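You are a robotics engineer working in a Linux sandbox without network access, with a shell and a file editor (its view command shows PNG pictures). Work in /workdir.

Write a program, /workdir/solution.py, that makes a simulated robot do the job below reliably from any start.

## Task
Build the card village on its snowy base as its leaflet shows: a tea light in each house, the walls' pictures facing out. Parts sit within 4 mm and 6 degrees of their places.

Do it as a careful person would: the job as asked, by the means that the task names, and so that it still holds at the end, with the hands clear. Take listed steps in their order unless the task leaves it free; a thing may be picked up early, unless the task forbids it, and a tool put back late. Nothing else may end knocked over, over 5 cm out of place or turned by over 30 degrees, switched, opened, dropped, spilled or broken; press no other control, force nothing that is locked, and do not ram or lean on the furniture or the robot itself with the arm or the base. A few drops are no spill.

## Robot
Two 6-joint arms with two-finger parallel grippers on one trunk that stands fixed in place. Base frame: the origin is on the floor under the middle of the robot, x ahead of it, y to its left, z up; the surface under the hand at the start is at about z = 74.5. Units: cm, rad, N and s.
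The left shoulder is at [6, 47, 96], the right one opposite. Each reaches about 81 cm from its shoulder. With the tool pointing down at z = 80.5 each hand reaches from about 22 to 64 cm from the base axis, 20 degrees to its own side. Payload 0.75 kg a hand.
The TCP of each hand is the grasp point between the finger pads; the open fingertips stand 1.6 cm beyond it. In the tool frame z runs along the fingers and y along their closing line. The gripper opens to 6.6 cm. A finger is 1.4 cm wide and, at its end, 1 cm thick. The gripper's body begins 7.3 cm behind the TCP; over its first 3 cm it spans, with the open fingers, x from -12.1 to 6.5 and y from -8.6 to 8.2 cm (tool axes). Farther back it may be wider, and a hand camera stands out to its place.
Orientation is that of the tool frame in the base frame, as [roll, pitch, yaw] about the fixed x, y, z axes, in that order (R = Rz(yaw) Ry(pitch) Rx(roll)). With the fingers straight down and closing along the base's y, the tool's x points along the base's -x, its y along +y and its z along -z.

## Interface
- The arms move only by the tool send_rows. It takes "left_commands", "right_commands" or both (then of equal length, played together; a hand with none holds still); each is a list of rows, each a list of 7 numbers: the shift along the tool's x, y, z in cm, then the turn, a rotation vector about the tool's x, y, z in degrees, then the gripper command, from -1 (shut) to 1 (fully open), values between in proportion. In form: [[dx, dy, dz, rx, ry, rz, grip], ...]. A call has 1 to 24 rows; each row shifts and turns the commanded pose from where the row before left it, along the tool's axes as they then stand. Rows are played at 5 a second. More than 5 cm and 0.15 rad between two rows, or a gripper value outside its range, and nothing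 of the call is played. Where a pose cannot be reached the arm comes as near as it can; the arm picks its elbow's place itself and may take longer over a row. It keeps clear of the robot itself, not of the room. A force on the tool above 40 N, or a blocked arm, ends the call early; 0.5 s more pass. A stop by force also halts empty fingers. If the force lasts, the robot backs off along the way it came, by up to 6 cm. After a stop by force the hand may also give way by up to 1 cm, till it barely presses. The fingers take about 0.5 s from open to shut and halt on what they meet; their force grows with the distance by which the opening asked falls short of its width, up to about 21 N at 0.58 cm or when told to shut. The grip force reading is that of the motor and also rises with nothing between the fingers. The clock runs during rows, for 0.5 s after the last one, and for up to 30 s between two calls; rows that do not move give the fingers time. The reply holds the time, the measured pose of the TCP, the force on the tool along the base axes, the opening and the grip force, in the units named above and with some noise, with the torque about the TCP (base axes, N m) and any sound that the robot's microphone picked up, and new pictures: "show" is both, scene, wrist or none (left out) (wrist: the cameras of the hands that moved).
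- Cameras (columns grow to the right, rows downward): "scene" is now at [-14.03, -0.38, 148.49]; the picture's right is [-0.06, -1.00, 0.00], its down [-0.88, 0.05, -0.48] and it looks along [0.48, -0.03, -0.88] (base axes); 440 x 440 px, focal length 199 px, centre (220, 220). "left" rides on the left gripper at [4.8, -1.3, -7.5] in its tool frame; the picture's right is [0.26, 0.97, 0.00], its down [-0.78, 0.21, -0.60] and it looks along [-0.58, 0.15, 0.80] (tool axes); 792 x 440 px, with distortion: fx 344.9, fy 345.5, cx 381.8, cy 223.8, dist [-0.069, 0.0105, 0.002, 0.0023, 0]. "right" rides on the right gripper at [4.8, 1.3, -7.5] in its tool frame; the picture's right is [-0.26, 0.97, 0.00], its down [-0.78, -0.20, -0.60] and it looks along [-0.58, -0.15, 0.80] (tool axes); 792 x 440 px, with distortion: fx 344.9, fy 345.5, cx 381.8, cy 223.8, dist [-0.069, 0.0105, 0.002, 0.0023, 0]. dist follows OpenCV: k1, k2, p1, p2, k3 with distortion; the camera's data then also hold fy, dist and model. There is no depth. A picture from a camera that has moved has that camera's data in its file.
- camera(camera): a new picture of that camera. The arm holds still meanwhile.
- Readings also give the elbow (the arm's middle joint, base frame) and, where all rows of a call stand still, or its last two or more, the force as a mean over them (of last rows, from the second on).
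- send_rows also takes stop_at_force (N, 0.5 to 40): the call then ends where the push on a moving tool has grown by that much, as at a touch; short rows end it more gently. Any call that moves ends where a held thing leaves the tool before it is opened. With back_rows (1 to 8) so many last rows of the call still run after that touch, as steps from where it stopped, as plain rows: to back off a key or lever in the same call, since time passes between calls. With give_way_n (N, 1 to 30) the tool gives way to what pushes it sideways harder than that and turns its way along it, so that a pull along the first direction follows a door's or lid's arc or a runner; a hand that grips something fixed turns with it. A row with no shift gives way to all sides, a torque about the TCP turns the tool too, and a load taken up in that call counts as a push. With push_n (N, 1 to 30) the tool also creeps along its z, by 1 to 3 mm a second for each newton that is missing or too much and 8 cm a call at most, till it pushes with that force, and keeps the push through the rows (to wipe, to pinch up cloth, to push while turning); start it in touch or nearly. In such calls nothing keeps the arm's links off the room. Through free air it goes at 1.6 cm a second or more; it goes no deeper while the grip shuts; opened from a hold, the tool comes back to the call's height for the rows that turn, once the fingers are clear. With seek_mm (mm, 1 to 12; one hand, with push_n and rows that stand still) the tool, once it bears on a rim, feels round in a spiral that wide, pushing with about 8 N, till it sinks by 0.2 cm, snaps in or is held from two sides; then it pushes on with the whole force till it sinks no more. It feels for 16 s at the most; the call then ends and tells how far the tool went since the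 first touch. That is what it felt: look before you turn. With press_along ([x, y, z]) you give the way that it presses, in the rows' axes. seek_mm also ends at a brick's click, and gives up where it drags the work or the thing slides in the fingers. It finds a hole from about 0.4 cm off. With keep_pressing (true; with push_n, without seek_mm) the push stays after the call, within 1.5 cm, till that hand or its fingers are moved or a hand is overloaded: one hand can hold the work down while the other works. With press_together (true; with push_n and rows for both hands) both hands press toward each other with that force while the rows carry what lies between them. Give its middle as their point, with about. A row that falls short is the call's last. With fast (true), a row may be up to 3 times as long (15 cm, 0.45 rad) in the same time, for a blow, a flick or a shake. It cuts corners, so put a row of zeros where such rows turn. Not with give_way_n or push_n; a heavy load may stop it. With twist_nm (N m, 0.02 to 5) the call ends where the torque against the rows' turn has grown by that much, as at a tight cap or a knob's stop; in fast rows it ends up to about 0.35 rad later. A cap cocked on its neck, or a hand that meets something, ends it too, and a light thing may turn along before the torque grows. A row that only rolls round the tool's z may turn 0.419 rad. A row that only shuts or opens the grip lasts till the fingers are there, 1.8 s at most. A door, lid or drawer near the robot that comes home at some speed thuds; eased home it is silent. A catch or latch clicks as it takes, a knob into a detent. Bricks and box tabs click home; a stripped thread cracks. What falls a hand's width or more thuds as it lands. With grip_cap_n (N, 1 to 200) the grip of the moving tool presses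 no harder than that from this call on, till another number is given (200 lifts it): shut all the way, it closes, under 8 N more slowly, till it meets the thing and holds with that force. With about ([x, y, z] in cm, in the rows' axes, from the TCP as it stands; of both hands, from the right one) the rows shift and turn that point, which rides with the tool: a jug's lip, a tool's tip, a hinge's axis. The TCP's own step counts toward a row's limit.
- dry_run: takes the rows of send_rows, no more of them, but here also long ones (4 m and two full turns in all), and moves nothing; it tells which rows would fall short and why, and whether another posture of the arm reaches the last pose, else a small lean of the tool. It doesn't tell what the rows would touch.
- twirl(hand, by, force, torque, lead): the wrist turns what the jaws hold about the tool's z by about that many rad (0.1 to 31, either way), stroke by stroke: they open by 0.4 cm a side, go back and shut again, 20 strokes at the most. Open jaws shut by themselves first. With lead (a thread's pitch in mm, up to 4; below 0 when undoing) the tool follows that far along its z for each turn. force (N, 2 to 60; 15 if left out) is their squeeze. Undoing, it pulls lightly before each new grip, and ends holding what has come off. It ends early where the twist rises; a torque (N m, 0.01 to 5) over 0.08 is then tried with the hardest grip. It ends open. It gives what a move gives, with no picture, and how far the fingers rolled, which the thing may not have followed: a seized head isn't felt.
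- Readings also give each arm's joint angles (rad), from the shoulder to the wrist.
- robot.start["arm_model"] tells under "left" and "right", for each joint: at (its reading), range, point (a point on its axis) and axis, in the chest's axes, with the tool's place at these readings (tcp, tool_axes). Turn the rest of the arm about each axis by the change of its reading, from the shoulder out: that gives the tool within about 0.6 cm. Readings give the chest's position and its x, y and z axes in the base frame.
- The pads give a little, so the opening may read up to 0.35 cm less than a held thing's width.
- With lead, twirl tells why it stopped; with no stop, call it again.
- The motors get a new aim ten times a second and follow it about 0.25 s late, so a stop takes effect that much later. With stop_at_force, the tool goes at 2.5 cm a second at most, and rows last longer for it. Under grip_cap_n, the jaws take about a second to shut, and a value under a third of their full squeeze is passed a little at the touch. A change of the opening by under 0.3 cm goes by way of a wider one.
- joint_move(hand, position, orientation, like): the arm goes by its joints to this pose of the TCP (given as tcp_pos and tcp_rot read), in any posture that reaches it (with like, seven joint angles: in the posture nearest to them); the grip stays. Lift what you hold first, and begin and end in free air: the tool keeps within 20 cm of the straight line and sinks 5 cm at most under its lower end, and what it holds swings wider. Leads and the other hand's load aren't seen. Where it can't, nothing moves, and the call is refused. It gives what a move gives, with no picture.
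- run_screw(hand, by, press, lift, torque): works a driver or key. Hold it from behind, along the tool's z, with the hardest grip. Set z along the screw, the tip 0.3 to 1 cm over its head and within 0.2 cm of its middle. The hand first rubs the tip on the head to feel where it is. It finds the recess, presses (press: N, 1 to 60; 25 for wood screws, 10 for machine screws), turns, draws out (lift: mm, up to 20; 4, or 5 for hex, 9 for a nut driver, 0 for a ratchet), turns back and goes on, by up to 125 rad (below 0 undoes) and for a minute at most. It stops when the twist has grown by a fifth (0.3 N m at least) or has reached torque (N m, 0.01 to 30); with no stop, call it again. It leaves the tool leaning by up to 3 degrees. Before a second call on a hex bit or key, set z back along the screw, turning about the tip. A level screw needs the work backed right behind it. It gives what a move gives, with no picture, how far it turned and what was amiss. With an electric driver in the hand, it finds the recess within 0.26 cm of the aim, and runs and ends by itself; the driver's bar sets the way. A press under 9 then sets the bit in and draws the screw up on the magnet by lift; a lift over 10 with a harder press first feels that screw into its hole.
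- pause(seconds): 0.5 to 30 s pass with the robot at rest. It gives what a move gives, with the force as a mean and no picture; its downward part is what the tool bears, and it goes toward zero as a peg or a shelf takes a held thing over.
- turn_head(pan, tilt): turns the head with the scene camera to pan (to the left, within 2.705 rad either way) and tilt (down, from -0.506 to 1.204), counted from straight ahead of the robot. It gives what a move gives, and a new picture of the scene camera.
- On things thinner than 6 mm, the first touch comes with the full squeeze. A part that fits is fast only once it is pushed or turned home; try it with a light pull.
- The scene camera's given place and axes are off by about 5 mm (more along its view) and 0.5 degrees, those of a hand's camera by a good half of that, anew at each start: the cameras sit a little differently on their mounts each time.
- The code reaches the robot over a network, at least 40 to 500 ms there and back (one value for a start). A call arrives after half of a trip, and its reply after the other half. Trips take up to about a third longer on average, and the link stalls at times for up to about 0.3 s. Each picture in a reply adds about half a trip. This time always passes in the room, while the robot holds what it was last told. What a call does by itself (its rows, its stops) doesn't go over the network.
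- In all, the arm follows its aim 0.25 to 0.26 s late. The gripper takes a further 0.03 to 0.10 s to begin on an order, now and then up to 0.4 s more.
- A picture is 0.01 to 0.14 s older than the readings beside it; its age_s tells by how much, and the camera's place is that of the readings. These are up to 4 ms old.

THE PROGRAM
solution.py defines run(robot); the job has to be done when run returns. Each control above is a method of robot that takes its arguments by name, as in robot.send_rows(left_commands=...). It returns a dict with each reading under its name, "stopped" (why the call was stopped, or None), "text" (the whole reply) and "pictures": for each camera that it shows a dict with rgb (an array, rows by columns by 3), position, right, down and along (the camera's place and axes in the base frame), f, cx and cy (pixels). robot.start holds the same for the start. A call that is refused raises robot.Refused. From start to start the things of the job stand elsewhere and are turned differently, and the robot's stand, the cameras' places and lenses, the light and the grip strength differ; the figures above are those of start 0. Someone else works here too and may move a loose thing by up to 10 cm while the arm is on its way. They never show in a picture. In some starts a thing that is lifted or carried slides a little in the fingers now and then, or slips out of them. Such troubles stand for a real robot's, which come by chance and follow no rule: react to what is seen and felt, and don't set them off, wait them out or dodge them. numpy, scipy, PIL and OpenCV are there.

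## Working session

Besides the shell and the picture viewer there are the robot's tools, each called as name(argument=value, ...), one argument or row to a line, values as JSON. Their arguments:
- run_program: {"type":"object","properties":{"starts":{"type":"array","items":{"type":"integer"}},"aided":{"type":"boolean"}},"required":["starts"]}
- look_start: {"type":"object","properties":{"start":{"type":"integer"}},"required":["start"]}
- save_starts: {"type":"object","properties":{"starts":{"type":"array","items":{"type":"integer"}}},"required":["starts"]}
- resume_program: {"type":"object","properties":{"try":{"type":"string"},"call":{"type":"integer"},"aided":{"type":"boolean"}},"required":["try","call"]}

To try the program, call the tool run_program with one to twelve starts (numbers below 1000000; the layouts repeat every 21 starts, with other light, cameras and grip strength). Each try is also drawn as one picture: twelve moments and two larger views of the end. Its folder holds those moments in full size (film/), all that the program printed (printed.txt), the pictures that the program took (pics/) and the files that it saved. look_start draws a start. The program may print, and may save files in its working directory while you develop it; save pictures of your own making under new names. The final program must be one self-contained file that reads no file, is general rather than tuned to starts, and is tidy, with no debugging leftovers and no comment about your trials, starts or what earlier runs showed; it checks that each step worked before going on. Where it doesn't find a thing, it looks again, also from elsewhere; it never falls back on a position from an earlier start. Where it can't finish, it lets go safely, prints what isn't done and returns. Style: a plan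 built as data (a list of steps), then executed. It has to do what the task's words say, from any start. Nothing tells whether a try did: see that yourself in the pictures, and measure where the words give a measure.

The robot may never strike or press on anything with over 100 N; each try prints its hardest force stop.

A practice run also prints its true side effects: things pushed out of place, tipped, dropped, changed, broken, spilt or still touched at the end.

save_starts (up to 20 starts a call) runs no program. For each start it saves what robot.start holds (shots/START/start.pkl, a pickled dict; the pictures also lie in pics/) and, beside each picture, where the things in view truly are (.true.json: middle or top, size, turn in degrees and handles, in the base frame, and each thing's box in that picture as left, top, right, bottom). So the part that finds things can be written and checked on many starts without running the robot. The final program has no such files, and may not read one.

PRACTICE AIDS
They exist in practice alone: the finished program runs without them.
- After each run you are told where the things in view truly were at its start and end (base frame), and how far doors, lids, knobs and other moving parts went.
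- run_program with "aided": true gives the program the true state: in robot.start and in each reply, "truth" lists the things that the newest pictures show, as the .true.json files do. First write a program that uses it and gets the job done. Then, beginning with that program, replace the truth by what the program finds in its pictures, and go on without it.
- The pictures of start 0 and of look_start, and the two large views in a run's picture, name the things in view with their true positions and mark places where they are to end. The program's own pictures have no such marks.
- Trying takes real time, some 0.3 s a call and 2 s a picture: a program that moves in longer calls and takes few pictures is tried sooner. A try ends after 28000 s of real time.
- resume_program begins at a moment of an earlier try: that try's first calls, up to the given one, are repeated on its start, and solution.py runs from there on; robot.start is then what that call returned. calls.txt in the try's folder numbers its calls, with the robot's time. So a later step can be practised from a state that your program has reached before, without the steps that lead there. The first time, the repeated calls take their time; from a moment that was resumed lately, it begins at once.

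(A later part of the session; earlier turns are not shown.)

```bash
cd /workdir; cat dev/harness.py dev/aid.py dev/e13.py dev/e15.py dev/dry.py dev/fake.py dev/common.py dev/plan3.py dev/sum.py dev/sh.py dev/layouts.py; ls runs; ls shots shots/0 shots/0/pics
```

```text
import pickle, time, os, io, resource, traceback
from PIL import Image
np.set_printoptions(suppress=True, precision=2, linewidth=200)
def overlay(edges, k=2):
    im = cv2.resize(np.clip(edges.view.image,0,255).astype(np.uint8), None, fx=k, fy=k, interpolation=cv2.INTER_CUBIC)
    e, _, pts = edges.errors(); px = edges.view.pixels(pts)
    for p, w, x in zip(px, edges.weight, e):
        c = (0,255,0) if w > 0 and abs(x) < 1 else (255,255,0) if w > 0 else (255,0,255)
        cv2.circle(im, tuple(int(round(v*16)) for v in (p+0.5)*k-0.5), 16, c, -1, cv2.LINE_AA, 4)
    return im[::-1, ::-1] if edges.view.size[0] > 500 else im
CLOCK=dict(pic=0,move=0,t0=time.time()); MOVES=[]; LOG=[None]
def say(*w):
    if LOG[0] is None: LOG[0]=open('notes.txt','w')
    print(*w,file=LOG[0],flush=True)
class Spy:
    def __init__(s, robot, n=0): s.r, s.n, s.start, s.Refused, s.log, s.last = robot, n, robot.start, robot.Refused, [], robot.start
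    def __getattr__(s, name):
        if name.startswith('__'): raise AttributeError(name)
        f = getattr(s.r, name)
        def g(**kw):
            t=time.time(); out = f(**kw); CLOCK['pic' if out.get('pictures') else 'move']+=time.time()-t; s.n += 1; s.last = out
            s.log.append((s.n, name, kw, {k: v for k, v in out.items() if k not in ('pictures', 'text')}))
            for l in out['text'].split('\n'):
                if not l.startswith(('left_', 'right_', 'clock', 'chest', 'head pan')) and 'joints allow' not in l and l.strip() and name != 'camera' and name != 'turn_head': say('   !', s.n, l[:200])
            return out
        return g
def fmt(w):
    if isinstance(w, (tuple, list, np.ndarray)):
        if len(w) and isinstance(w[0], (tuple, list)): return ' '.join(map(fmt,w))
        try: return '[' + ' '.join(str(x) if isinstance(x,(int,np.integer)) else f'{float(x):.2f}' for x in w) + ']'
        except Exception: return str(w)
    return f'{w:.2f}' if isinstance(w, (float, np.floating)) else str(w)
def note(self, *words, sets=None):
    say(self.robot.n, *map(fmt, words))
    for i, e in enumerate(sets or []):
        Image.fromarray(np.ascontiguousarray(overlay(e))).save(f'o{self.robot.n:04d}_{i}.jpg', quality=85)
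Bench.note = note
_play=Arm.play
def play(self, aims, **o):
    q,a=self.q,self.aim
    try: _play(self, aims, **o)
    finally: MOVES.append((self.robot.n,self.side,q,a,np.array(aims),self.q,self.lead.copy()))
Arm.play=play
PNG={}
class P(pickle.Pickler):
    def persistent_id(s, o):
        if isinstance(o, Spy): return 'robot'
        if isinstance(o, Shape): return 'shape'
        if isinstance(o, np.ndarray) and o.ndim==3 and o.size>300000:
            if o.dtype!=np.uint8: return 'shape'
            if id(o) not in PNG:
                if len(PNG)>40: PNG.pop(next(iter(PNG)))
                PNG[id(o)]=o,cv2.imencode('.png',o,[cv2.IMWRITE_PNG_COMPRESSION,1])[1].tobytes()
            return PNG[id(o)][1]
        if isinstance(o, type) and globals().get(o.__name__) is o and o.__module__ != 'builtins' and not hasattr(collections,o.__name__): return o.__name__
def keep(b, name=None):
    with open(name or f'state{b.robot.n:04d}.pkl', 'wb') as f: P(f).dump(b)
def restore(path, robot):
    class U(pickle.Unpickler):
        def persistent_load(s, pid):
            if isinstance(pid,bytes): return cv2.imdecode(np.frombuffer(pid,np.uint8),1)
            return robot if pid == 'robot' else None if pid=='shape' else globals()[pid]
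    b=U(open(path, 'rb')).load()
    if b.base: b.base.shape=base_shape()
    if b.rack: b.rack.shape=rack_shape()
    for p in b.parts: p.shape=part_shape(p.kind,p.colour)
    for a in b.arms: a.forearm.shape=forearm_shape(); a.refresh()
    return b
_shoot=Bench.shoot
def shoot(self,*arms):
    views=_shoot(self,*arms); self.shot=arms; keep(self,f'look{self.robot.n:04d}.pkl'); return views
Bench.shoot=shoot
def dump(b):
    print('calls',b.robot.n,'real',round(time.time()-CLOCK['t0']),'pic',round(CLOCK['pic']),'move',round(CLOCK['move']),'cpu',round(time.process_time()),'MB',resource.getrusage(0).ru_maxrss//1024)
    pickle.dump(b.robot.log, open('log.pkl', 'wb')); pickle.dump(MOVES,open('moves.pkl','wb'))

def from_truth(b, truth, leaf=17):
    t=[t for t in truth if t['name']=='village base'][0]
    b.base=Body('base',shift(*t['centre'][:2],TABLE+BOARD)@turn(Z,t['yaw']),base_shape()); 
    g={t['size'][2]:np.array(t['centre'][:2]) for t in truth if t['name']=='gable wall'}
    d={t['size'][2]:np.array(t['centre'][:2]) for t in truth if t['name']=='door wall'}
    v=g[11.0]-d[11.0]; R=shift(*g[9.0],TABLE+BOARD)@turn(Z,np.degrees(np.arctan2(v[1],v[0])))@shift(3.15,-3.1)
    b.rack=Body('rack',R,rack_shape()); 
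    b.parts=[Part(*x) for x in rack_places(b.rack)]
    for t in truth:
        if t['name'] in('snowy roof','battery tea light'):
            b.parts.append(Part('roof' if 'roof' in t['name'] else 'light',None,on_table(shift(*t['centre'][:2])@turn(Z,t['yaw']))))
    b.clutter=apply(R,[(u,leaf+h*0.35,h-1.4) for u in range(-26,22) for h in range(0,26)]+[(u,v,4) for u in range(-50,-32) for v in range(-22,5)])
LEAF=[17.5,18,17,17,14,16,21,15,16,11,20,12,15,11,12,12,19,18,19,14,15]

STEPS=[[("light","red",0),("light","blue",0)],
 [(k,h,s) for h in PLOTS for k,s in WALL_SIDES if k!='window'],[(k,h,s) for h in PLOTS for k,s in WALL_SIDES if k=='window'],
 [("roof",h,0) for h in PLOTS],[("short",h,0) for h in PLOTS],[("tall",h,0) for h in PLOTS]]
def layout(truth):
    import json
    c=[t for t in truth if t['name']=='village base'][0]['centre']
    for s in range(20):
        tr=[]
        for cam in ('scene','left','right'):
            for t in json.load(open(f'/workdir/shots/{s}/pics/000_{cam}.true.json'))['things']:
                if not any(t['centre']==u['centre'] for u in tr): tr.append(t)
        if np.linalg.norm(np.subtract(c,[t for t in tr if t['name']=='village base'][0]['centre']))<0.3: return s,tr
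def experiment(b):
    for m in b.moves:
        if not m.part.done:
            b.deliver(m.part,m.job.place); keep(b); say('DONE',m.part.name,b.robot.n)
def run(robot):
    robot=Spy(robot); b=Builder(robot)
    try:
        s,tr=layout(robot.start['truth'])
        for a in b.arms: a.anchor()
        for a in b.arms: b.park(a)
        from_truth(b,tr,LEAF[s]); b.floor=TABLE
        for a in b.arms: b.calibrate(a); b.park(a)
        b.moves=b.schedule([[Job(b.base,*j) for j in st] for st in STEPS],iter(range(3)))
        say([(m.part.name,round(float(m.price),1)) for m in b.moves]); keep(b)
        experiment(b)
    except Exception as e:
        say(traceback.format_exc()); print(repr(e)); keep(b)
    finally: print([p.name for p in b.parts if p.done]); dump(b)

STEPS=[[("light","red",0),("light","blue",0)],
 [(k,h,s) for h in PLOTS for k,s in WALL_SIDES if k!='window'],[(k,h,s) for h in PLOTS for k,s in WALL_SIDES if k=='window'],
 [("roof",h,0) for h in PLOTS],[("short",h,0) for h in PLOTS],[("tall",h,0) for h in PLOTS]]
HOUSE=['red','blue']
def layout(truth):
    import json
    c=[t for t in truth if t['name']=='village base'][0]['centre']
    for s in range(20):
        tr=[]
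        for cam in ('scene','left','right'):
            for t in json.load(open(f'/workdir/shots/{s}/pics/000_{cam}.true.json'))['things']:
                if not any(t['centre']==u['centre'] for u in tr): tr.append(t)
        if np.linalg.norm(np.subtract(c,[t for t in tr if t['name']=='village base'][0]['centre']))<0.3: return s,tr
def experiment(b):
    for m in b.moves:
        if not m.part.done:
            b.deliver(m.part,m.job.place); keep(b); say('DONE',m.part.name,b.robot.n)
def run(robot):
    robot=Spy(robot); b=Builder(robot)
    try:
        s,tr=layout(robot.start['truth'])
        for a in b.arms: a.anchor()
        for a in b.arms: b.park(a)
        from_truth(b,tr,LEAF[s]); b.floor=TABLE
        for a in b.arms: b.calibrate(a); b.park(a)
        b.moves=b.schedule([[Job(b.base,*j) for j in st if j[1]==HOUSE[s%2] or j[0] in ('short','tall')] for st in STEPS[1:]],iter(range(3)))
        say([(m.part.name,round(float(m.price),1)) for m in b.moves]); keep(b)
        experiment(b)
    except Exception as e:
        say(traceback.format_exc()); print(repr(e)); keep(b)
    finally: print([p.name for p in b.parts if p.done]); dump(b)
# run an experiment's run() on the kinematic stand-in
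import os,sys; os.chdir('/workdir')
exec(open('dev/fake.py').read())
exec(open('dev/harness.py').read()); exec(open('dev/aid.py').read()); sighted=lambda *a: True; exec(open(sys.argv[1]).read())
F=Fake(int(sys.argv[2]))
Bench.look=lambda s,*a,**k: []; Arm.wriggle=lambda s: None; Bench.calibrate=lambda s,a: None
_i=Arm.__init__
def init(s,*a): _i(s,*a); s.lead*=0
Arm.__init__=init
_j=Arm.jaws
def jaws(s,o):
    if o==0: F.w[s.side]=B[0]; s.grip=B[0]; s.play([s.aim])
    else: _j(s,o)
Arm.jaws=jaws; B=[0]; _g=Builder.grasp
def grasp(s,part,arm,grip,place): B[0]=grip.width-0.07; _g(s,part,arm,grip,place)
Builder.grasp=grasp
os.makedirs('tmp/d'+sys.argv[2],exist_ok=True); os.chdir('tmp/d'+sys.argv[2]); run(F)
# kinematic stand-in, to catch plain errors before a try
exec(open('dev/layouts.py').read().split("if __name__=='__main__':\n    ims")[0])
class Fake:
    Refused=RuntimeError
    def __init__(s,n):
        s.start=pickle.load(open(f'shots/{n}/start.pkl','rb')); s.start['truth']=truth(n); s.T={k:rd(s.start,k) for k in SIGN}; s.w=dict.fromkeys(SIGN,6.6); s.o={}
    def reply(s):
        r=dict(s.start); r['text']=''; r['stopped']=None
        for k in SIGN: r[k+'_tcp_pos']=s.T[k][:3,3].tolist(); r[k+'_tcp_rot']=Rotation.from_matrix(s.T[k][:3,:3]).as_euler('xyz').tolist(); r[k+'_gripper_width']=s.w[k]
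        return r
    def joint_move(s,**k): return s.reply()
    def camera(s,**k): return s.reply()
    def send_rows(s,**k):
        for side in SIGN:
            for row in k.get(side+'_commands',[]):
                assert np.linalg.norm(row[:3])<5 and np.linalg.norm(row[3:6])<8.59, row
                s.T[side]=s.T[side]@step(np.array(row[:6])*spread(1,1)); s.w[side]=(row[6]+1)*3.3 if row[6]>-1 else s.w[side]-1.35*s.o.get(side,1); s.o[side]=row[6]>-1
        return s.reply()
import sys, pickle, glob, json, time
from PIL import Image
for _f in sorted(glob.glob('/workdir/src/[a-z]_*.py')): exec(compile(open(_f).read(), _f, 'exec'))
np.set_printoptions(suppress=True, precision=3, linewidth=220)
def rd(r, side):
    T = shift(*r[side+'_tcp_pos']); T[:3,:3] = Rotation.from_euler('xyz', r[side+'_tcp_rot']).as_matrix(); return T
def save(im, name='tmp/a.png'): Image.fromarray(np.ascontiguousarray(np.clip(im,0,255).astype(np.uint8))).save(name)
def overlay(edges, k=2):
    im = cv2.resize(np.clip(edges.view.image,0,255).astype(np.uint8), None, fx=k, fy=k, interpolation=cv2.INTER_CUBIC)
    e, _, pts = edges.errors(); px = edges.view.pixels(pts)
    for p, w, x in zip(px, edges.weight, e):
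        c = (0,255,0) if w > 0 and abs(x) < 1 else (255,255,0) if w > 0 else (255,0,255)
        cv2.circle(im, tuple(int(round(v*16)) for v in (p+0.5)*k-0.5), 16, c, -1, cv2.LINE_AA, 4)
    return im
exec(open('dev/fake.py').read()); exec(open('dev/aid.py').read())
STEPS=[[("light","red",0),("light","blue",0)],
 [(k,h,s) for h in PLOTS for k,s in WALL_SIDES if k!='window'],[(k,h,s) for h in PLOTS for k,s in WALL_SIDES if k=='window'],
 [("roof",h,0) for h in PLOTS],[("short",h,0) for h in PLOTS],[("tall",h,0) for h in PLOTS]]
def tl(g): return round(np.degrees(np.arccos(-g.pose[2,2])))
for s in map(int,sys.argv[1:]):
  for tow in ((0,0),(2,0),(3.8,0),(3,2.5),(3,-2.5)):
    F=Fake(s); b=Router(F); from_truth(b,F.start['truth'],LEAF[s]); b.floor=TABLE; t0=time.time(); out=[]
    b.rack.pose=shift(-tow[0],tow[1])@b.rack.pose
    for p in b.parts: p.pose=p.place.pose
    moves=b.schedule([[Job(b.base,*j) for j in st] for st in STEPS],iter(range(3))); t1=time.time()
    for m in moves or []:
        price,legs=b.route(m.part,m.job.place)
        out.append(f"{m.job.house[0]}{m.job.kind[:2]}:"+'+'.join(l.arm.side[0]+str(tl(l.grip)) for l in legs)+f'({price:.1f})')
        p=m.part; p.done=True; p.place=m.job.place; p.pose=p.place.pose
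    print(s,tow,f'{t1-t0:.0f}s',round(sum(m.price for m in moves or [])),' '.join(out),flush=True)
    if moves: break
import sys,re
for run in sys.argv[1:]:
    print('==',run); cur=''
    for l in open(f'runs/{run}/notes.txt'):
        w=l.split(); 
        if len(w)<2: continue
        nums=re.findall(r'\[([^\]]*)\]',l)
        if w[1]=='LEG': print(cur); cur=f"{w[0]} {' '.join(l.split('[')[0].split()[2:])}:"
        elif w[1]=='before': cur+=' b'+nums[0].replace(' ','/')
        elif w[1]=='load': cur+=' L'+'+'.join(n.replace(' ','/') for n in nums)
        elif w[1] in('plunged',): v=nums[0].split(); cur+=f' p({v[0]},{v[1]},{v[2]})'
        elif w[1]=='wriggled': cur+=' W'
        elif w[1]=='in': cur+=' in'+nums[0].split()[2]
        elif w[1]=='placed': cur+=' => '+nums[0].replace(' ','/')+' '+nums[1]
        elif w[0]=='!' or 'Trouble' in l or 'Error' in l or 'NoWay' in l or w[1] in ('TROUBLE','towed','found'): cur+='\n     '+l.strip()[:170]+'\n   '
    print(cur)
import sys, numpy as np
from PIL import Image
# sh.py cols scale crop(x0,y0,x1,y1 or -) files...
cols, scale, crop, files = int(sys.argv[1]), float(sys.argv[2]), sys.argv[3], sys.argv[4:]
ims=[]
for f in files:
    im=Image.open(f).convert('RGB')
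    if f.endswith(('left.png','right.png')): im=im.rotate(180).resize((1584,880),Image.LANCZOS)
    if crop!='-': im=im.crop(tuple(map(int,crop.split(','))))
    ims.append(im.resize((int(im.size[0]*scale),int(im.size[1]*scale)),Image.LANCZOS))
w,h=max(i.size[0] for i in ims),max(i.size[1] for i in ims)
W=Image.new('RGB',(cols*w,((len(ims)+cols-1)//cols)*h))
for i,im in enumerate(ims): W.paste(im,((i%cols)*w,(i//cols)*h))
W.save('/workdir/tmp/b.png')
exec(open('dev/id1.py').read().split("if __name__")[0])
def truth(s):
    tr=[]
    for c in ('scene','left','right'):
        for t in json.load(open(f'shots/{s}/pics/000_{c}.true.json'))['things']:
            if not any(t['centre']==u['centre'] for u in tr): tr.append(t)
    return tr
def pic_pose(p):
    T=shift(*p['position']); u,_,v=np.linalg.svd(np.array([p['right'],p['down'],p['along']]).T); T[:3,:3]=u@v; return T
if __name__=='__main__':
    ims=[]
    for s in range(20):
        tr=truth(s); base,rack,cards=world(tr)
        loc=lambda n:[(tuple(apply(inverse(rack.pose),t['centre'])[:2].round(1).tolist()),round((t['yaw']-np.degrees(np.arctan2(rack.pose[1,0],rack.pose[0,0])))%180)) for t in tr if t['name']==n]
        print(s,'rack',rack.pose[:2,3].round(1),np.degrees(np.arctan2(rack.pose[1,0],rack.pose[0,0])).round(1),'base',loc('village base'),'lights',[a for a,b in loc('battery tea light')],'roofs',loc('snowy roof'))
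        st=pickle.load(open(f'shots/{s}/start.pkl','rb')); p=st['pictures']['scene']
        v=View(p,Body('c',pic_pose(p)),np.eye(4))
        U,V=np.meshgrid(np.arange(-48,48,0.25),np.arange(45,-32,-0.25))
        im=v.colours(v.pixels(apply(rack.pose,np.stack([U,V,U*0-1.4],-1)))).clip(0,255).astype(np.uint8)
        for vv in (10,20): cv2.line(im,(0,(45-vv)*4),(384,(45-vv)*4),(0,255,0),1)
        cv2.putText(im,str(s),(3,18),0,0.6,(255,255,0),2); ims.append(im)
    save(np.vstack([np.hstack(ims[i:i+4]) for i in range(0,20,4)]),'tmp/b.png')
002_start1
003_start0
004_start0
005_start0
006_start0
006_start1
006_start9
007_start0
008_start0
009_start0
010_start0
011_start0
012_start0
013_start0
014_start0
015_start0
016_start0
017_start5
017_start6
017_start7
017_start8
017_start9
018_start5
019_start11
019_start14
019_start36
019_start56
shots:
0
1
10
11
12
13
14
15
16
17
18
19
2
3
4
5
6
7
8
9

shots/0:
pics
start.pkl

shots/0/pics:
000_left.json
000_left.png
000_left.true.json
000_right.json
000_right.png
000_right.true.json
000_scene.json
000_scene.png
000_scene.true.json
```

```bash
cd /workdir; python dev/layouts.py; cat dev/id1.py; cat shots/0/pics/000_scene.true.json | head -60
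```

```text
0 rack [53.  -3.1] -90.3 base [((-0.2, -16.6), 9)] lights [(-12.6, 10.9), (24.8, -20.8)] roofs [((-24.1, -12.0), 3), ((22.4, -12.3), 175)]
1 rack [55.   3.1] -90.0 base [((-1.2, -18.0), 3)] lights [(-24.0, -20.7), (16.0, 10.8)] roofs [((-23.2, -12.8), 0), ((25.4, -18.1), 74)]
2 rack [ 55.7 -14.5] -89.3 base [((-0.4, -21.5), 179)] lights [(-25.4, -27.1), (0.6, -10.1)] roofs [((-24.3, -18.4), 170), ((8.4, 11.5), 81)]
3 rack [ 56.4 -11.7] -98.4 base [((3.5, -19.4), 2)] lights [(-17.8, -26.0), (27.5, -21.3)] roofs [((-20.5, -17.4), 8), ((25.4, -10.6), 8)]
4 rack [56.3 -0.7] -86.6 base [((0.5, -15.7), 4)] lights [(-21.2, -26.4), (33.4, -28.8)] roofs [((-22.2, -17.8), 171), ((23.0, -15.7), 175)]
5 rack [55. -7.] -90.0 base [((2.3, -16.8), 4)] lights [(-24.5, -27.8), (25.0, -16.4)] roofs [((-20.5, -13.9), 169), ((15.2, 15.2), 167)]
6 rack [53.4 -1. ] -88.5 base [((-2.5, -15.7), 168)] lights [(-24.6, -23.4), (28.3, -21.6)] roofs [((-14.9, 12.8), 117), ((22.5, -12.5), 170)]
7 rack [54.3  4.5] -90.2 base [((3.2, -20.0), 7)] lights [(-19.9, -23.3), (29.4, -16.9)] roofs [((-22.0, -14.4), 176), ((25.6, 18.0), 87)]
8 rack [53.9 -0.5] -89.0 base [((2.2, -13.5), 178)] lights [(-15.6, -24.4), (10.9, -24.7)] roofs [((-20.4, -13.6), 1), ((25.1, -14.7), 7)]
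9 rack [54.1  0.8] -90.5 base [((-0.9, -15.3), 6)] lights [(-24.2, -25.8), (25.3, -23.8)] roofs [((-25.6, -14.9), 180), ((21.9, -11.4), 170)]
10 rack [55. -7.] -90.0 base [((1.8, -20.3), 174)] lights [(-21.6, -18.1), (27.8, -21.5)] roofs [((-18.4, 11.4), 114), ((25.3, -11.9), 67)]
11 rack [53.6  4.4] -88.5 base [((1.8, -16.0), 5)] lights [(-24.3, -21.8), (28.5, 9.7)] roofs [((-21.8, -12.5), 14), ((25.8, -19.5), 32)]
12 rack [51.8 -0.5] -91.5 base [((3.8, -15.9), 171)] lights [(-20.6, -25.4), (21.5, 18.7)] roofs [((-20.4, -13.5), 168), ((27.7, -17.3), 95)]
13 rack [ 57.3 -11.6] -89.3 base [((1.0, -23.9), 1)] lights [(4.1, -12.1), (25.5, -25.3)] roofs [((-22.2, -14.6), 4), ((25.0, -12.1), 175)]
14 rack [54.4  4.4] -90.2 base [((-5.1, -20.3), 3)] lights [(-26.8, -22.6), (5.2, -9.5)] roofs [((-26.8, -12.3), 0), ((20.9, -13.3), 23)]
15 rack [54.7  4.7] -85.9 base [((-4.9, -18.1), 175)] lights [(-28.5, -19.3), (16.4, -26.7)] roofs [((-26.9, -11.5), 170), ((18.5, -14.6), 100)]
16 rack [55.   3.1] -90.0 base [((-2.0, -22.3), 0)] lights [(-23.4, -17.9), (22.6, -23.8)] roofs [((-15.0, 11.9), 96), ((20.8, -12.6), 97)]
17 rack [55.  8.] -90.0 base [((3.0, -21.1), 179)] lights [(-21.8, -25.4), (-2.6, -10.2)] roofs [((-19.8, -12.9), 5), ((22.2, 11.1), 107)]
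18 rack [53.8  5.5] -91.2 base [((-3.0, -18.8), 178)] lights [(-25.1, -23.9), (19.4, -14.9)] roofs [((-25.4, -12.2), 1), ((12.7, 12.0), 12)]
19 rack [54.8 -1.6] -92.9 base [((2.2, -19.0), 5)] lights [(-30.5, -29.3), (23.7, -21.2)] roofs [((-21.6, -19.1), 20), ((26.1, -10.8), 3)]
exec(open('dev/common.py').read())
front=[('window','red'),('short',None),('window','blue'),('door','red'),('short',None),('window','red')]
back=[('door','blue'),('tall',None),('gable','red'),('window','blue'),('gable','blue'),('tall',None)]
seats=[(k,-22.05+8.4*i,-3.1) for i,k in enumerate(front)]+[(k,-19.95+8.4*i,3.1) for i,k in enumerate(back)]
def world(truth):
    b=[t for t in truth if t['name']=='village base'][0]
    base=Body('base',shift(*b['centre'][:2],TABLE+BOARD)@turn(Z,b['yaw']),base_shape())
    g={t['size'][2]:np.array(t['centre'][:2]) for t in truth if t['name']=='gable wall'}
    d={t['size'][2]:np.array(t['centre'][:2]) for t in truth if t['name']=='door wall'}
    v=g[11.0]-d[11.0]; R=shift(*g[9.0],TABLE+BOARD)@turn(Z,np.degrees(np.arctan2(v[1],v[0])))@shift(3.15,-3.1)
    rack=Body('rack',R)
    cards=[Body(str(k),R@shift(u,v,-0.8 if k[0]=='tall' else 0),card_shape(*k)) for k,u,v in seats]
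    return base,rack,cards
if __name__=='__main__':
  for s in (0,1,9):
    L=pickle.load(open(f'runs/006_start{s}/log.pkl','rb'))
    tr=[]
    for c in ('scene','left','right'): tr+=json.load(open(f'shots/{s}/pics/000_{c}.true.json'))['things']
    base,rack,cards=world(tr); out=[]; t0=time.time()
    offs=[inverse(rack.pose)@c.pose for c in cards]
    for i,l in enumerate(L):
        side=l['side']; pic=l['r'].get('pictures',{}).get(side)
        if pic is None: continue
        T=rd(l['r'],side); hand=Body('hand',T); v=View(pic,hand,mount(side))
        d=slide(v,[base]+cards,cards,48)/v.focal
        hand.pose=T@v.mounting@spin([d[1],-d[0],0])@inverse(v.mounting)
        ties=[Tie(hand,T,(1.5,6)),Tie(rack,rack.pose,(0.05,0.05,0.01,0.01,0.01,0.1))]+[Tie(c,o,(0.03,0.02,0.01,1,0.1,0.2),rack) for c,o in zip(cards,offs)]
        sets,cov=fit([v],[base]+cards,cards,ties,(16,10,6,4,2.5,1.5))
        sp=support(sets,base); e=between(T,hand.pose)
        Cm=np.eye(4); Cm[:3,:3]=l['R']; Cm[:3,3]=l['p']
        out.append(dict(side=side,tag=l['tag'],T=T,true=hand.pose,cov=cov[hand],q=np.delete(l['r'][side+'_joint angles'],2),cmd=Cm,sp=sp,F=l['r'][side+'_force']))
        if s==0 and i<24 or sp[0]<0.45*sp[1]: print(s,i,side,l['tag'],sp,e[:3],e[3:]/DEG,np.sqrt(np.diag(cov[hand]))[:3])
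        if s==1 and i==3: save(overlay(sets[0]))
    print(time.time()-t0)
    pickle.dump(out,open(f'tmp/id{s}.pkl','wb'))
{"time_s": 0.0, "things": [{"name": "village base", "centre": [36.4, -2.8, 75.4], "size": [32.0, 11.5, 1.8], "yaw": -81.0, "tilt": 0, "foot_top_z": [74.5, 76.3], "box": [181, 183, 257, 218]}, {"name": "battery tea light", "centre": [64.0, 9.4, 76.3], "size": [3.8, 3.8, 3.6], "yaw": 20.0, "tilt": 0, "foot_top_z": [74.5, 78.1]}, {"name": "snowy roof", "centre": [41.1, 21.0, 77.5], "size": [7.6, 7.6, 6.1], "yaw": -87.0, "tilt": 0, "foot_top_z": [74.5, 80.6], "box": [157, 183, 174, 202]}, {"name": "door wall", "centre": [49.8, -6.3, 79.6], "size": [6.2, 0.3, 9.0], "yaw": -90.0, "tilt": 0, "foot_top_z": [75.1, 84.1], "box": [218, 163, 231, 176]}, {"name": "gable wall", "centre": [56.1, 0.0, 79.6], "size": [6.2, 0.3, 9.0], "yaw": -90.0, "tilt": 0, "foot_top_z": [75.1, 84.1], "box": [203, 153, 217, 167]}, {"name": "window wall", "centre": [50.0, 18.9, 78.0], "size": [5.5, 0.3, 5.8], "yaw": -90.0, "tilt": 0, "foot_top_z": [75.1, 80.9], "box": [162, 170, 177, 178]}, {"name": "window wall", "centre": [49.7, -23.1, 78.0], "size": [5.5, 0.3, 5.8], "yaw": -90.0, "tilt": 0, "foot_top_z": [75.1, 80.9], "box": [254, 167, 267, 175]}, {"name": "battery tea light", "centre": [32.0, -27.8, 76.3], "size": [3.8, 3.8, 3.6], "yaw": -111.0, "tilt": 0, "foot_top_z": [74.5, 78.1], "box": [271, 201, 281, 210]}, {"name": "snowy roof", "centre": [40.5, -25.5, 77.5], "size": [7.6, 7.6, 6.1], "yaw": -95.0, "tilt": 0, "foot_top_z": [74.5, 80.6], "box": [258, 180, 276, 198]}, {"name": "door wall", "centre": [56.2, 16.8, 80.6], "size": [6.2, 0.3, 11.0], "yaw": -90.0, "tilt": 0, "foot_top_z": [75.1, 86.1], "box": [166, 152, 182, 168]}, {"name": "gable wall", "centre": [56.0, -16.8, 80.6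], "size": [6.2, 0.3, 11.0], "yaw": -90.0, "tilt": 0, "foot_top_z": [75.1, 86.1], "box": [238, 149, 253, 166]}, {"name": "window wall", "centre": [56.0, -8.4, 79.0], "size": [5.5, 0.3, 7.8], "yaw": -90.0, "tilt": 0, "foot_top_z": [75.1, 82.9], "box": [222, 155, 234, 166]}, {"name": "window wall", "centre": [49.9, 2.1, 79.0], "size": [5.5, 0.3, 7.8], "yaw": -90.0, "tilt": 0, "foot_top_z": [75.1, 82.9], "box": [199, 165, 212, 177]}, {"name": "short fir half", "centre": [50.0, 10.5, 78.5], "size": [5.4, 0.3, 6.8], "yaw": -90.0, "tilt": 0, "foot_top_z": [75.1, 82.0], "box": [183, 168, 194, 177]}, {"name": "tall fir half", "centre": [56.1, 8.4, 79.7], "size": [5.4, 0.3, 9.2], "yaw": -90.0, "tilt": 0, "foot_top_z": [75.1, 84.3], "box": [188, 154, 198, 168]}, {"name": "short fir half", "centre": [49.8, -14.7, 78.5], "size": [5.4, 0.3, 6.8], "yaw": -90.0, "tilt": 0, "foot_top_z": [75.1, 82.0], "box": [236, 166, 248, 176]}]}
```

View /workdir/tmp/b.png

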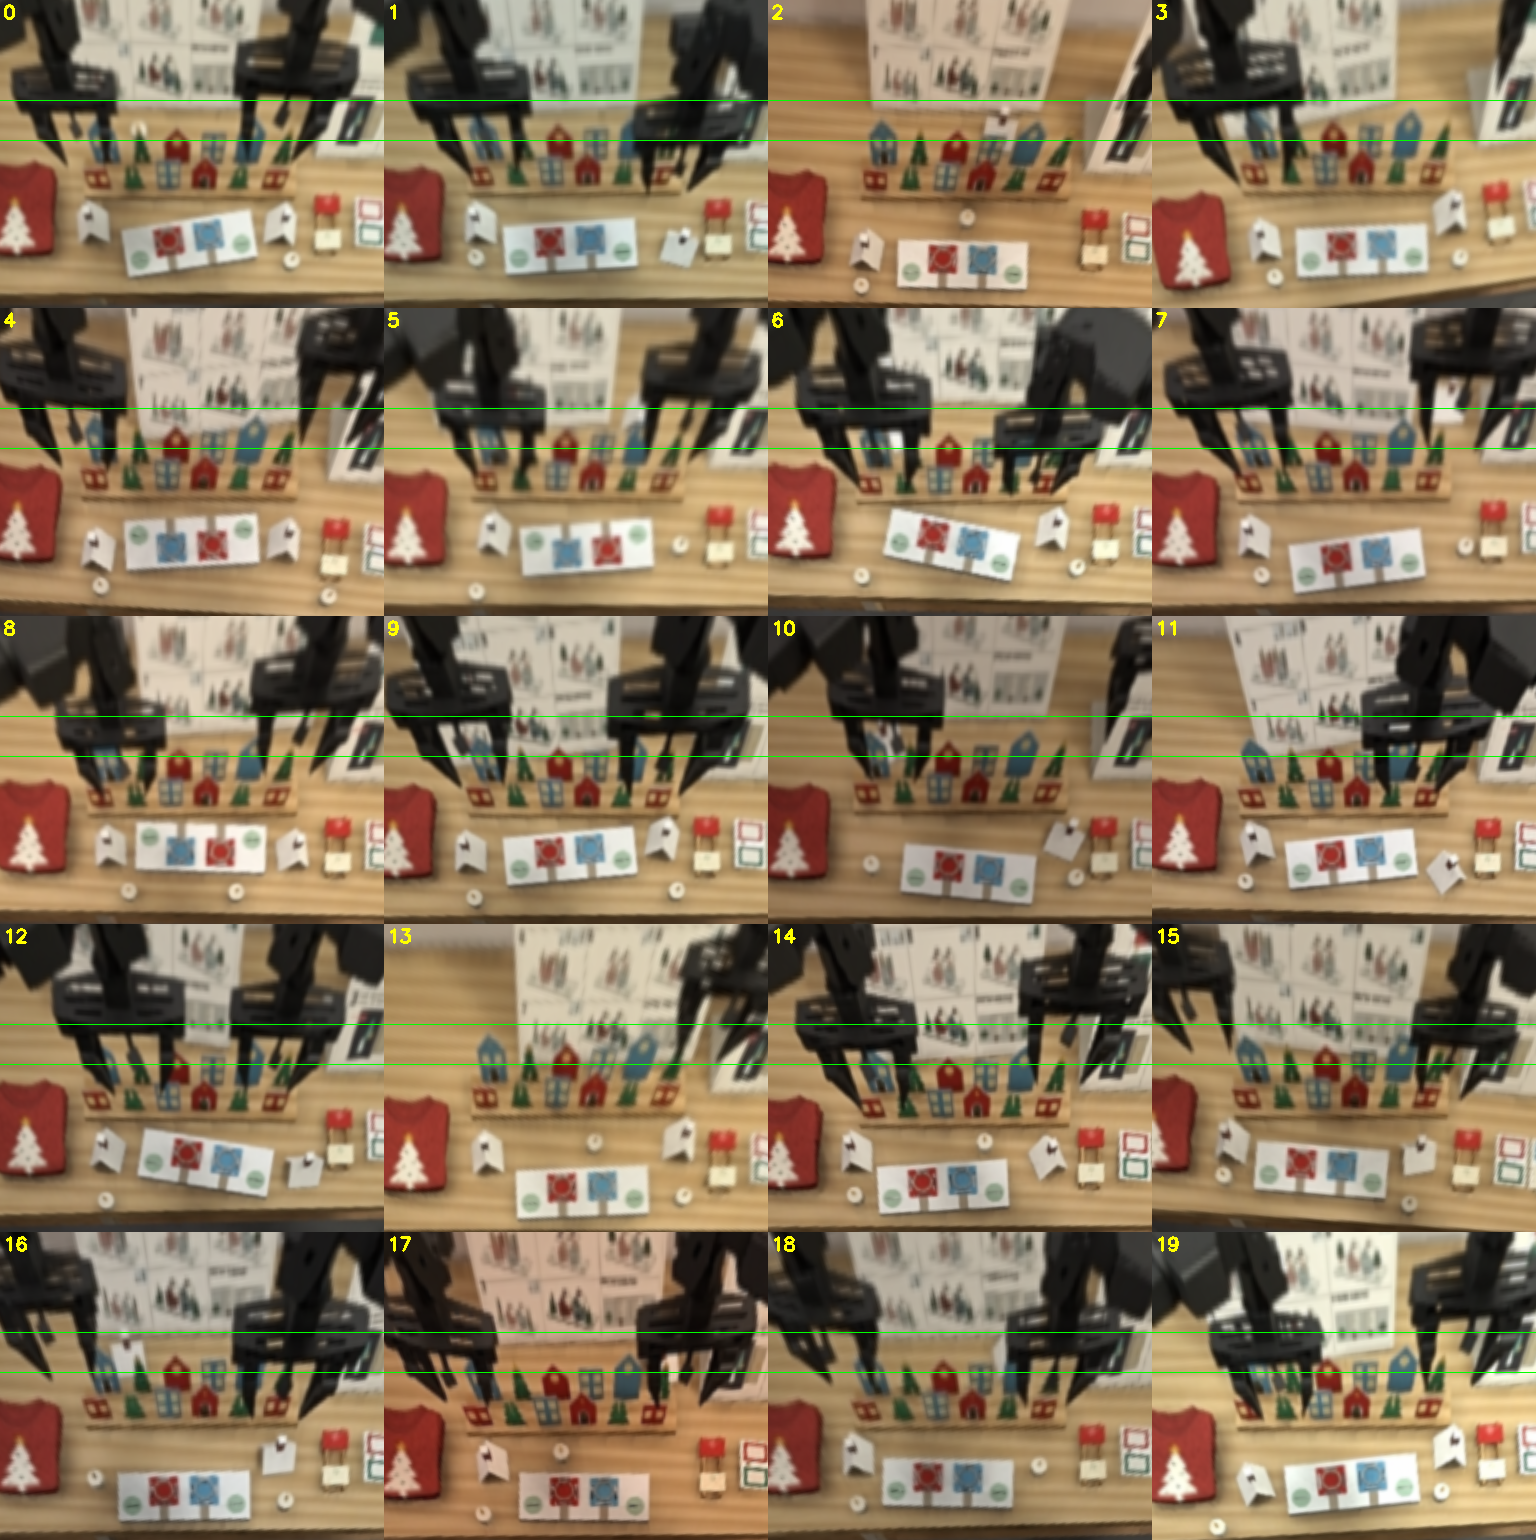

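```bash
cd /workdir; python dev/sum.py 019_start11 019_start56 | cut -c1-220; ls runs/019_start11 | head -30; tail -30 runs/019_start11/notes.txt | cut -c1-200
```

```text
== 019_start11

57 blue door left: b174/217 L139/162+162/207 p(-0.02,0.01,0.32) L130/146+151/191 in0.00 => 319/403 0.02 0.03 -0.07 -0.04 -0.19 0.09
86 blue gable right: b98/119 L59/68+123/155 p(0.06,-0.08,0.71) L47/68+115/142 in0.05 => 185/247 0.05 -0.06 -0.05 -0.35 0.53 0.27
116 blue gable right: b91/144 L69/107+111/148 p(0.08,0.09,0.75) W L63/95+96/134 in-0.02 => 183/320 -0.01 -0.03 -0.07 1.93 -0.90 0.44
144 blue window left: b152/219 L126/145+172/199 L75/91+102/129 p(-0.02,-0.10,0.66) L91/114+80/151 in-0.08 => 125/406 -0.11 0.09 0.24 -0.12 -4.82 0.79
180 blue window left: b112/201 L107/125+175/205 p(-0.37,-0.15,0.27) L95/117+157/191 in-0.04 => 217/260 0.06 0.06 -0.09 0.35 0.10 0.47
213 blue window right: b19/41 L110/149+165/200 L96/132+73/130 p(-0.02,0.04,0.53) L99/126+78/154 in0.07 => 229/304 -0.04 0.01 -0.10 -4.24 0.39 0.19
250 roof right: b94/98 L55/93+45/95 p(0.09,0.04,0.24) W L79/93+47/90 in-0.04 => 158/219 0.05 0.19 -0.11 -0.23 -0.38 -0.10
275 short left: b52/123 L46/70+56/86 p(-0.04,-0.05,0.52) L38/59+44/72 in0.08 => 147/261 0.07 -0.00 0.00 0.12 0.03 -0.23
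301 short right: b65/115 L43/72+62/90 p(0.12,0.16,0.85) W L34/59+58/75 in0.20 => 142/219 0.01 -0.02 0.01 0.03 0.13 0.32
326 tall left: b81/136 L83/131+75/136 p(-0.09,0.19,5.52) L49/97+79/152 in-0.10 => 195/315 0.08 -0.05 -0.06 0.13 -0.11 0.28
354 tall right: b25/178
     raise Trouble(f"the {part.name} is not where it was")
   
     <run_path>.Trouble: the tall is not where it was
   
== 019_start56

55 red door right: b76/95 L66/86+123/143 p(-0.20,0.05,0.64) W L62/76+98/124 in0.04 => 204/245 -0.03 0.03 -0.04 0.29 -0.17 0.35
78 red gable left: b132/144 L59/70+71/90 p(0.14,0.08,0.58) L43/57+56/73 in-0.03 => 238/270 -0.02 0.01 -0.07 -0.02 0.11 -0.12
110 red window left: b112/149 L78/91+69/85 L75/91+94/142 p(-0.14,0.06,0.56) L60/73+73/128 in-0.02 => 211/295 -0.03 0.02 -0.10 -0.01 0.20 -0.05
139 red window right: b34/92 L57/67+108/130 p(0.04,0.12,0.73) L45/55+88/115 in-0.07 => 193/234 -0.03 0.02 -0.11 0.26 0.15 0.15
168 red window left: b123/153 L77/92+53/91 L78/91+57/67 p(-0.15,0.25,0.86) L68/86+57/80 p(0.08,-0.06,0.58) L71/81+50/65 in0.13 => 182/240 0.05 -0.01 0.09 0.04 -0.25 -0.14
212 roof left: b115/118 L62/101+61/97 p(-0.07,0.09,0.17) L56/101+70/99 in-0.11 => 175/226 0.01 -0.14 -0.29 0.86 0.11 -0.16
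238 short left: b64/126 L44/67+58/89 p(-0.07,0.01,0.76) L36/57+47/74 in0.07 => 159/262 0.01 -0.01 0.04 -0.05 0.29 -0.18
261 short right: b70/109 L53/72+84/96 p(0.02,-0.02,0.37) L35/58+70/82 in-0.01 => 170/231 -0.06 0.02 0.00 -0.04 -0.07 0.10
287 tall right: b81/178 L46/95+130/142 p(0.15,0.11,5.33) L36/82+85/116 in-0.01 => 168/263 -0.03 -0.06 -0.02 -0.32 -0.35 0.62
314 tall left: b81/136 L85/127+122/143 p(-0.12,0.17,5.72) L51/98+73/127 in-0.08 => 160/280 -0.06 0.09 -0.00 0.62 0.37 0.09
calls.txt
film
film.png
log.pkl
look0009.pkl
look0013.pkl
look0016.pkl
look0019.pkl
look0022.pkl
look0025.pkl
look0031.pkl
look0035.pkl
look0039.pkl
look0042.pkl
look0046.pkl
look0052.pkl
look0055.pkl
look0061.pkl
look0075.pkl
look0082.pkl
look0086.pkl
look0094.pkl
look0107.pkl
look0112.pkl
look0116.pkl
look0123.pkl
look0133.pkl
look0140.pkl
look0144.pkl
look0152.pkl
343 load [83 131] [75 136] 0.27
343 hover [0.05 -0.04 -0.60 0.23 -0.28 0.23] hold [-0.03 0.05 -0.22 0.24 0.05 0.05]
344 way [0.14 -0.32 -0.10 -0.21 -0.40 0.03] 0.27
346 settled 0.87 [-0.08 -0.03 6.33 -0.23 0.13 0.03]
347 plunged [-0.09 0.19 5.52 0.39 0.42 -0.08] 0.24
348 slid [0.13 -0.14 0.25 -0.19 -0.23 -0.06] 0.00
349 sunk [0.13 -0.10 -0.12 0.14 -0.17 -0.11] 0.06
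350 load [49 97] [79 152] 0.27
350 in [0.09 -0.10 -0.10 0.30 0.27 -0.52]
354 placed [195 315] [0.08 -0.05 -0.06 0.13 -0.11 0.28]
DONE tall 354
354 LEG tall right [-0.12 0.00 -8.59 0.00 10.00 0.00] 1.61
360 before tall [25 178]
Traceback (most recent call last):
  File "solution.py", line 1525, in run
    experiment(b)
    ~~~~~~~~~~^^^
  File "solution.py", line 1514, in experiment
    b.deliver(m.part,m.job.place); keep(b); say('DONE',m.part.name,b.robot.n)
    ~~~~~~~~~^^^^^^^^^^^^^^^^^^^^
  File "solution.py", line 1403, in deliver
    self.take(part, leg)
    ~~~~~~~~~^^^^^^^^^^^
  File "solution.py", line 1296, in take
    self.grasp(part, arm, leg.grip, leg.pick.place)
    ~~~~~~~~~~^^^^^^^^^^^^^^^^^^^^^^^^^^^^^^^^^^^^^
  File "solution.py", line 1285, in grasp
    raise Trouble(f"the {part.name} is not where it was")
<run_path>.Trouble: the tall is not where it was
```

```bash
cd /workdir; ls runs/019_start11/o03[5-6]* runs/019_start11/pics | tail -8; python dev/sh.py 1 0.8 - runs/019_start11/o0360_0.jpg runs/019_start11/o0354_1.jpg
```

```text
403_right.json
403_right.png
407_left.json
407_left.png
407_right.json
407_right.png
414_right.json
414_right.png
```

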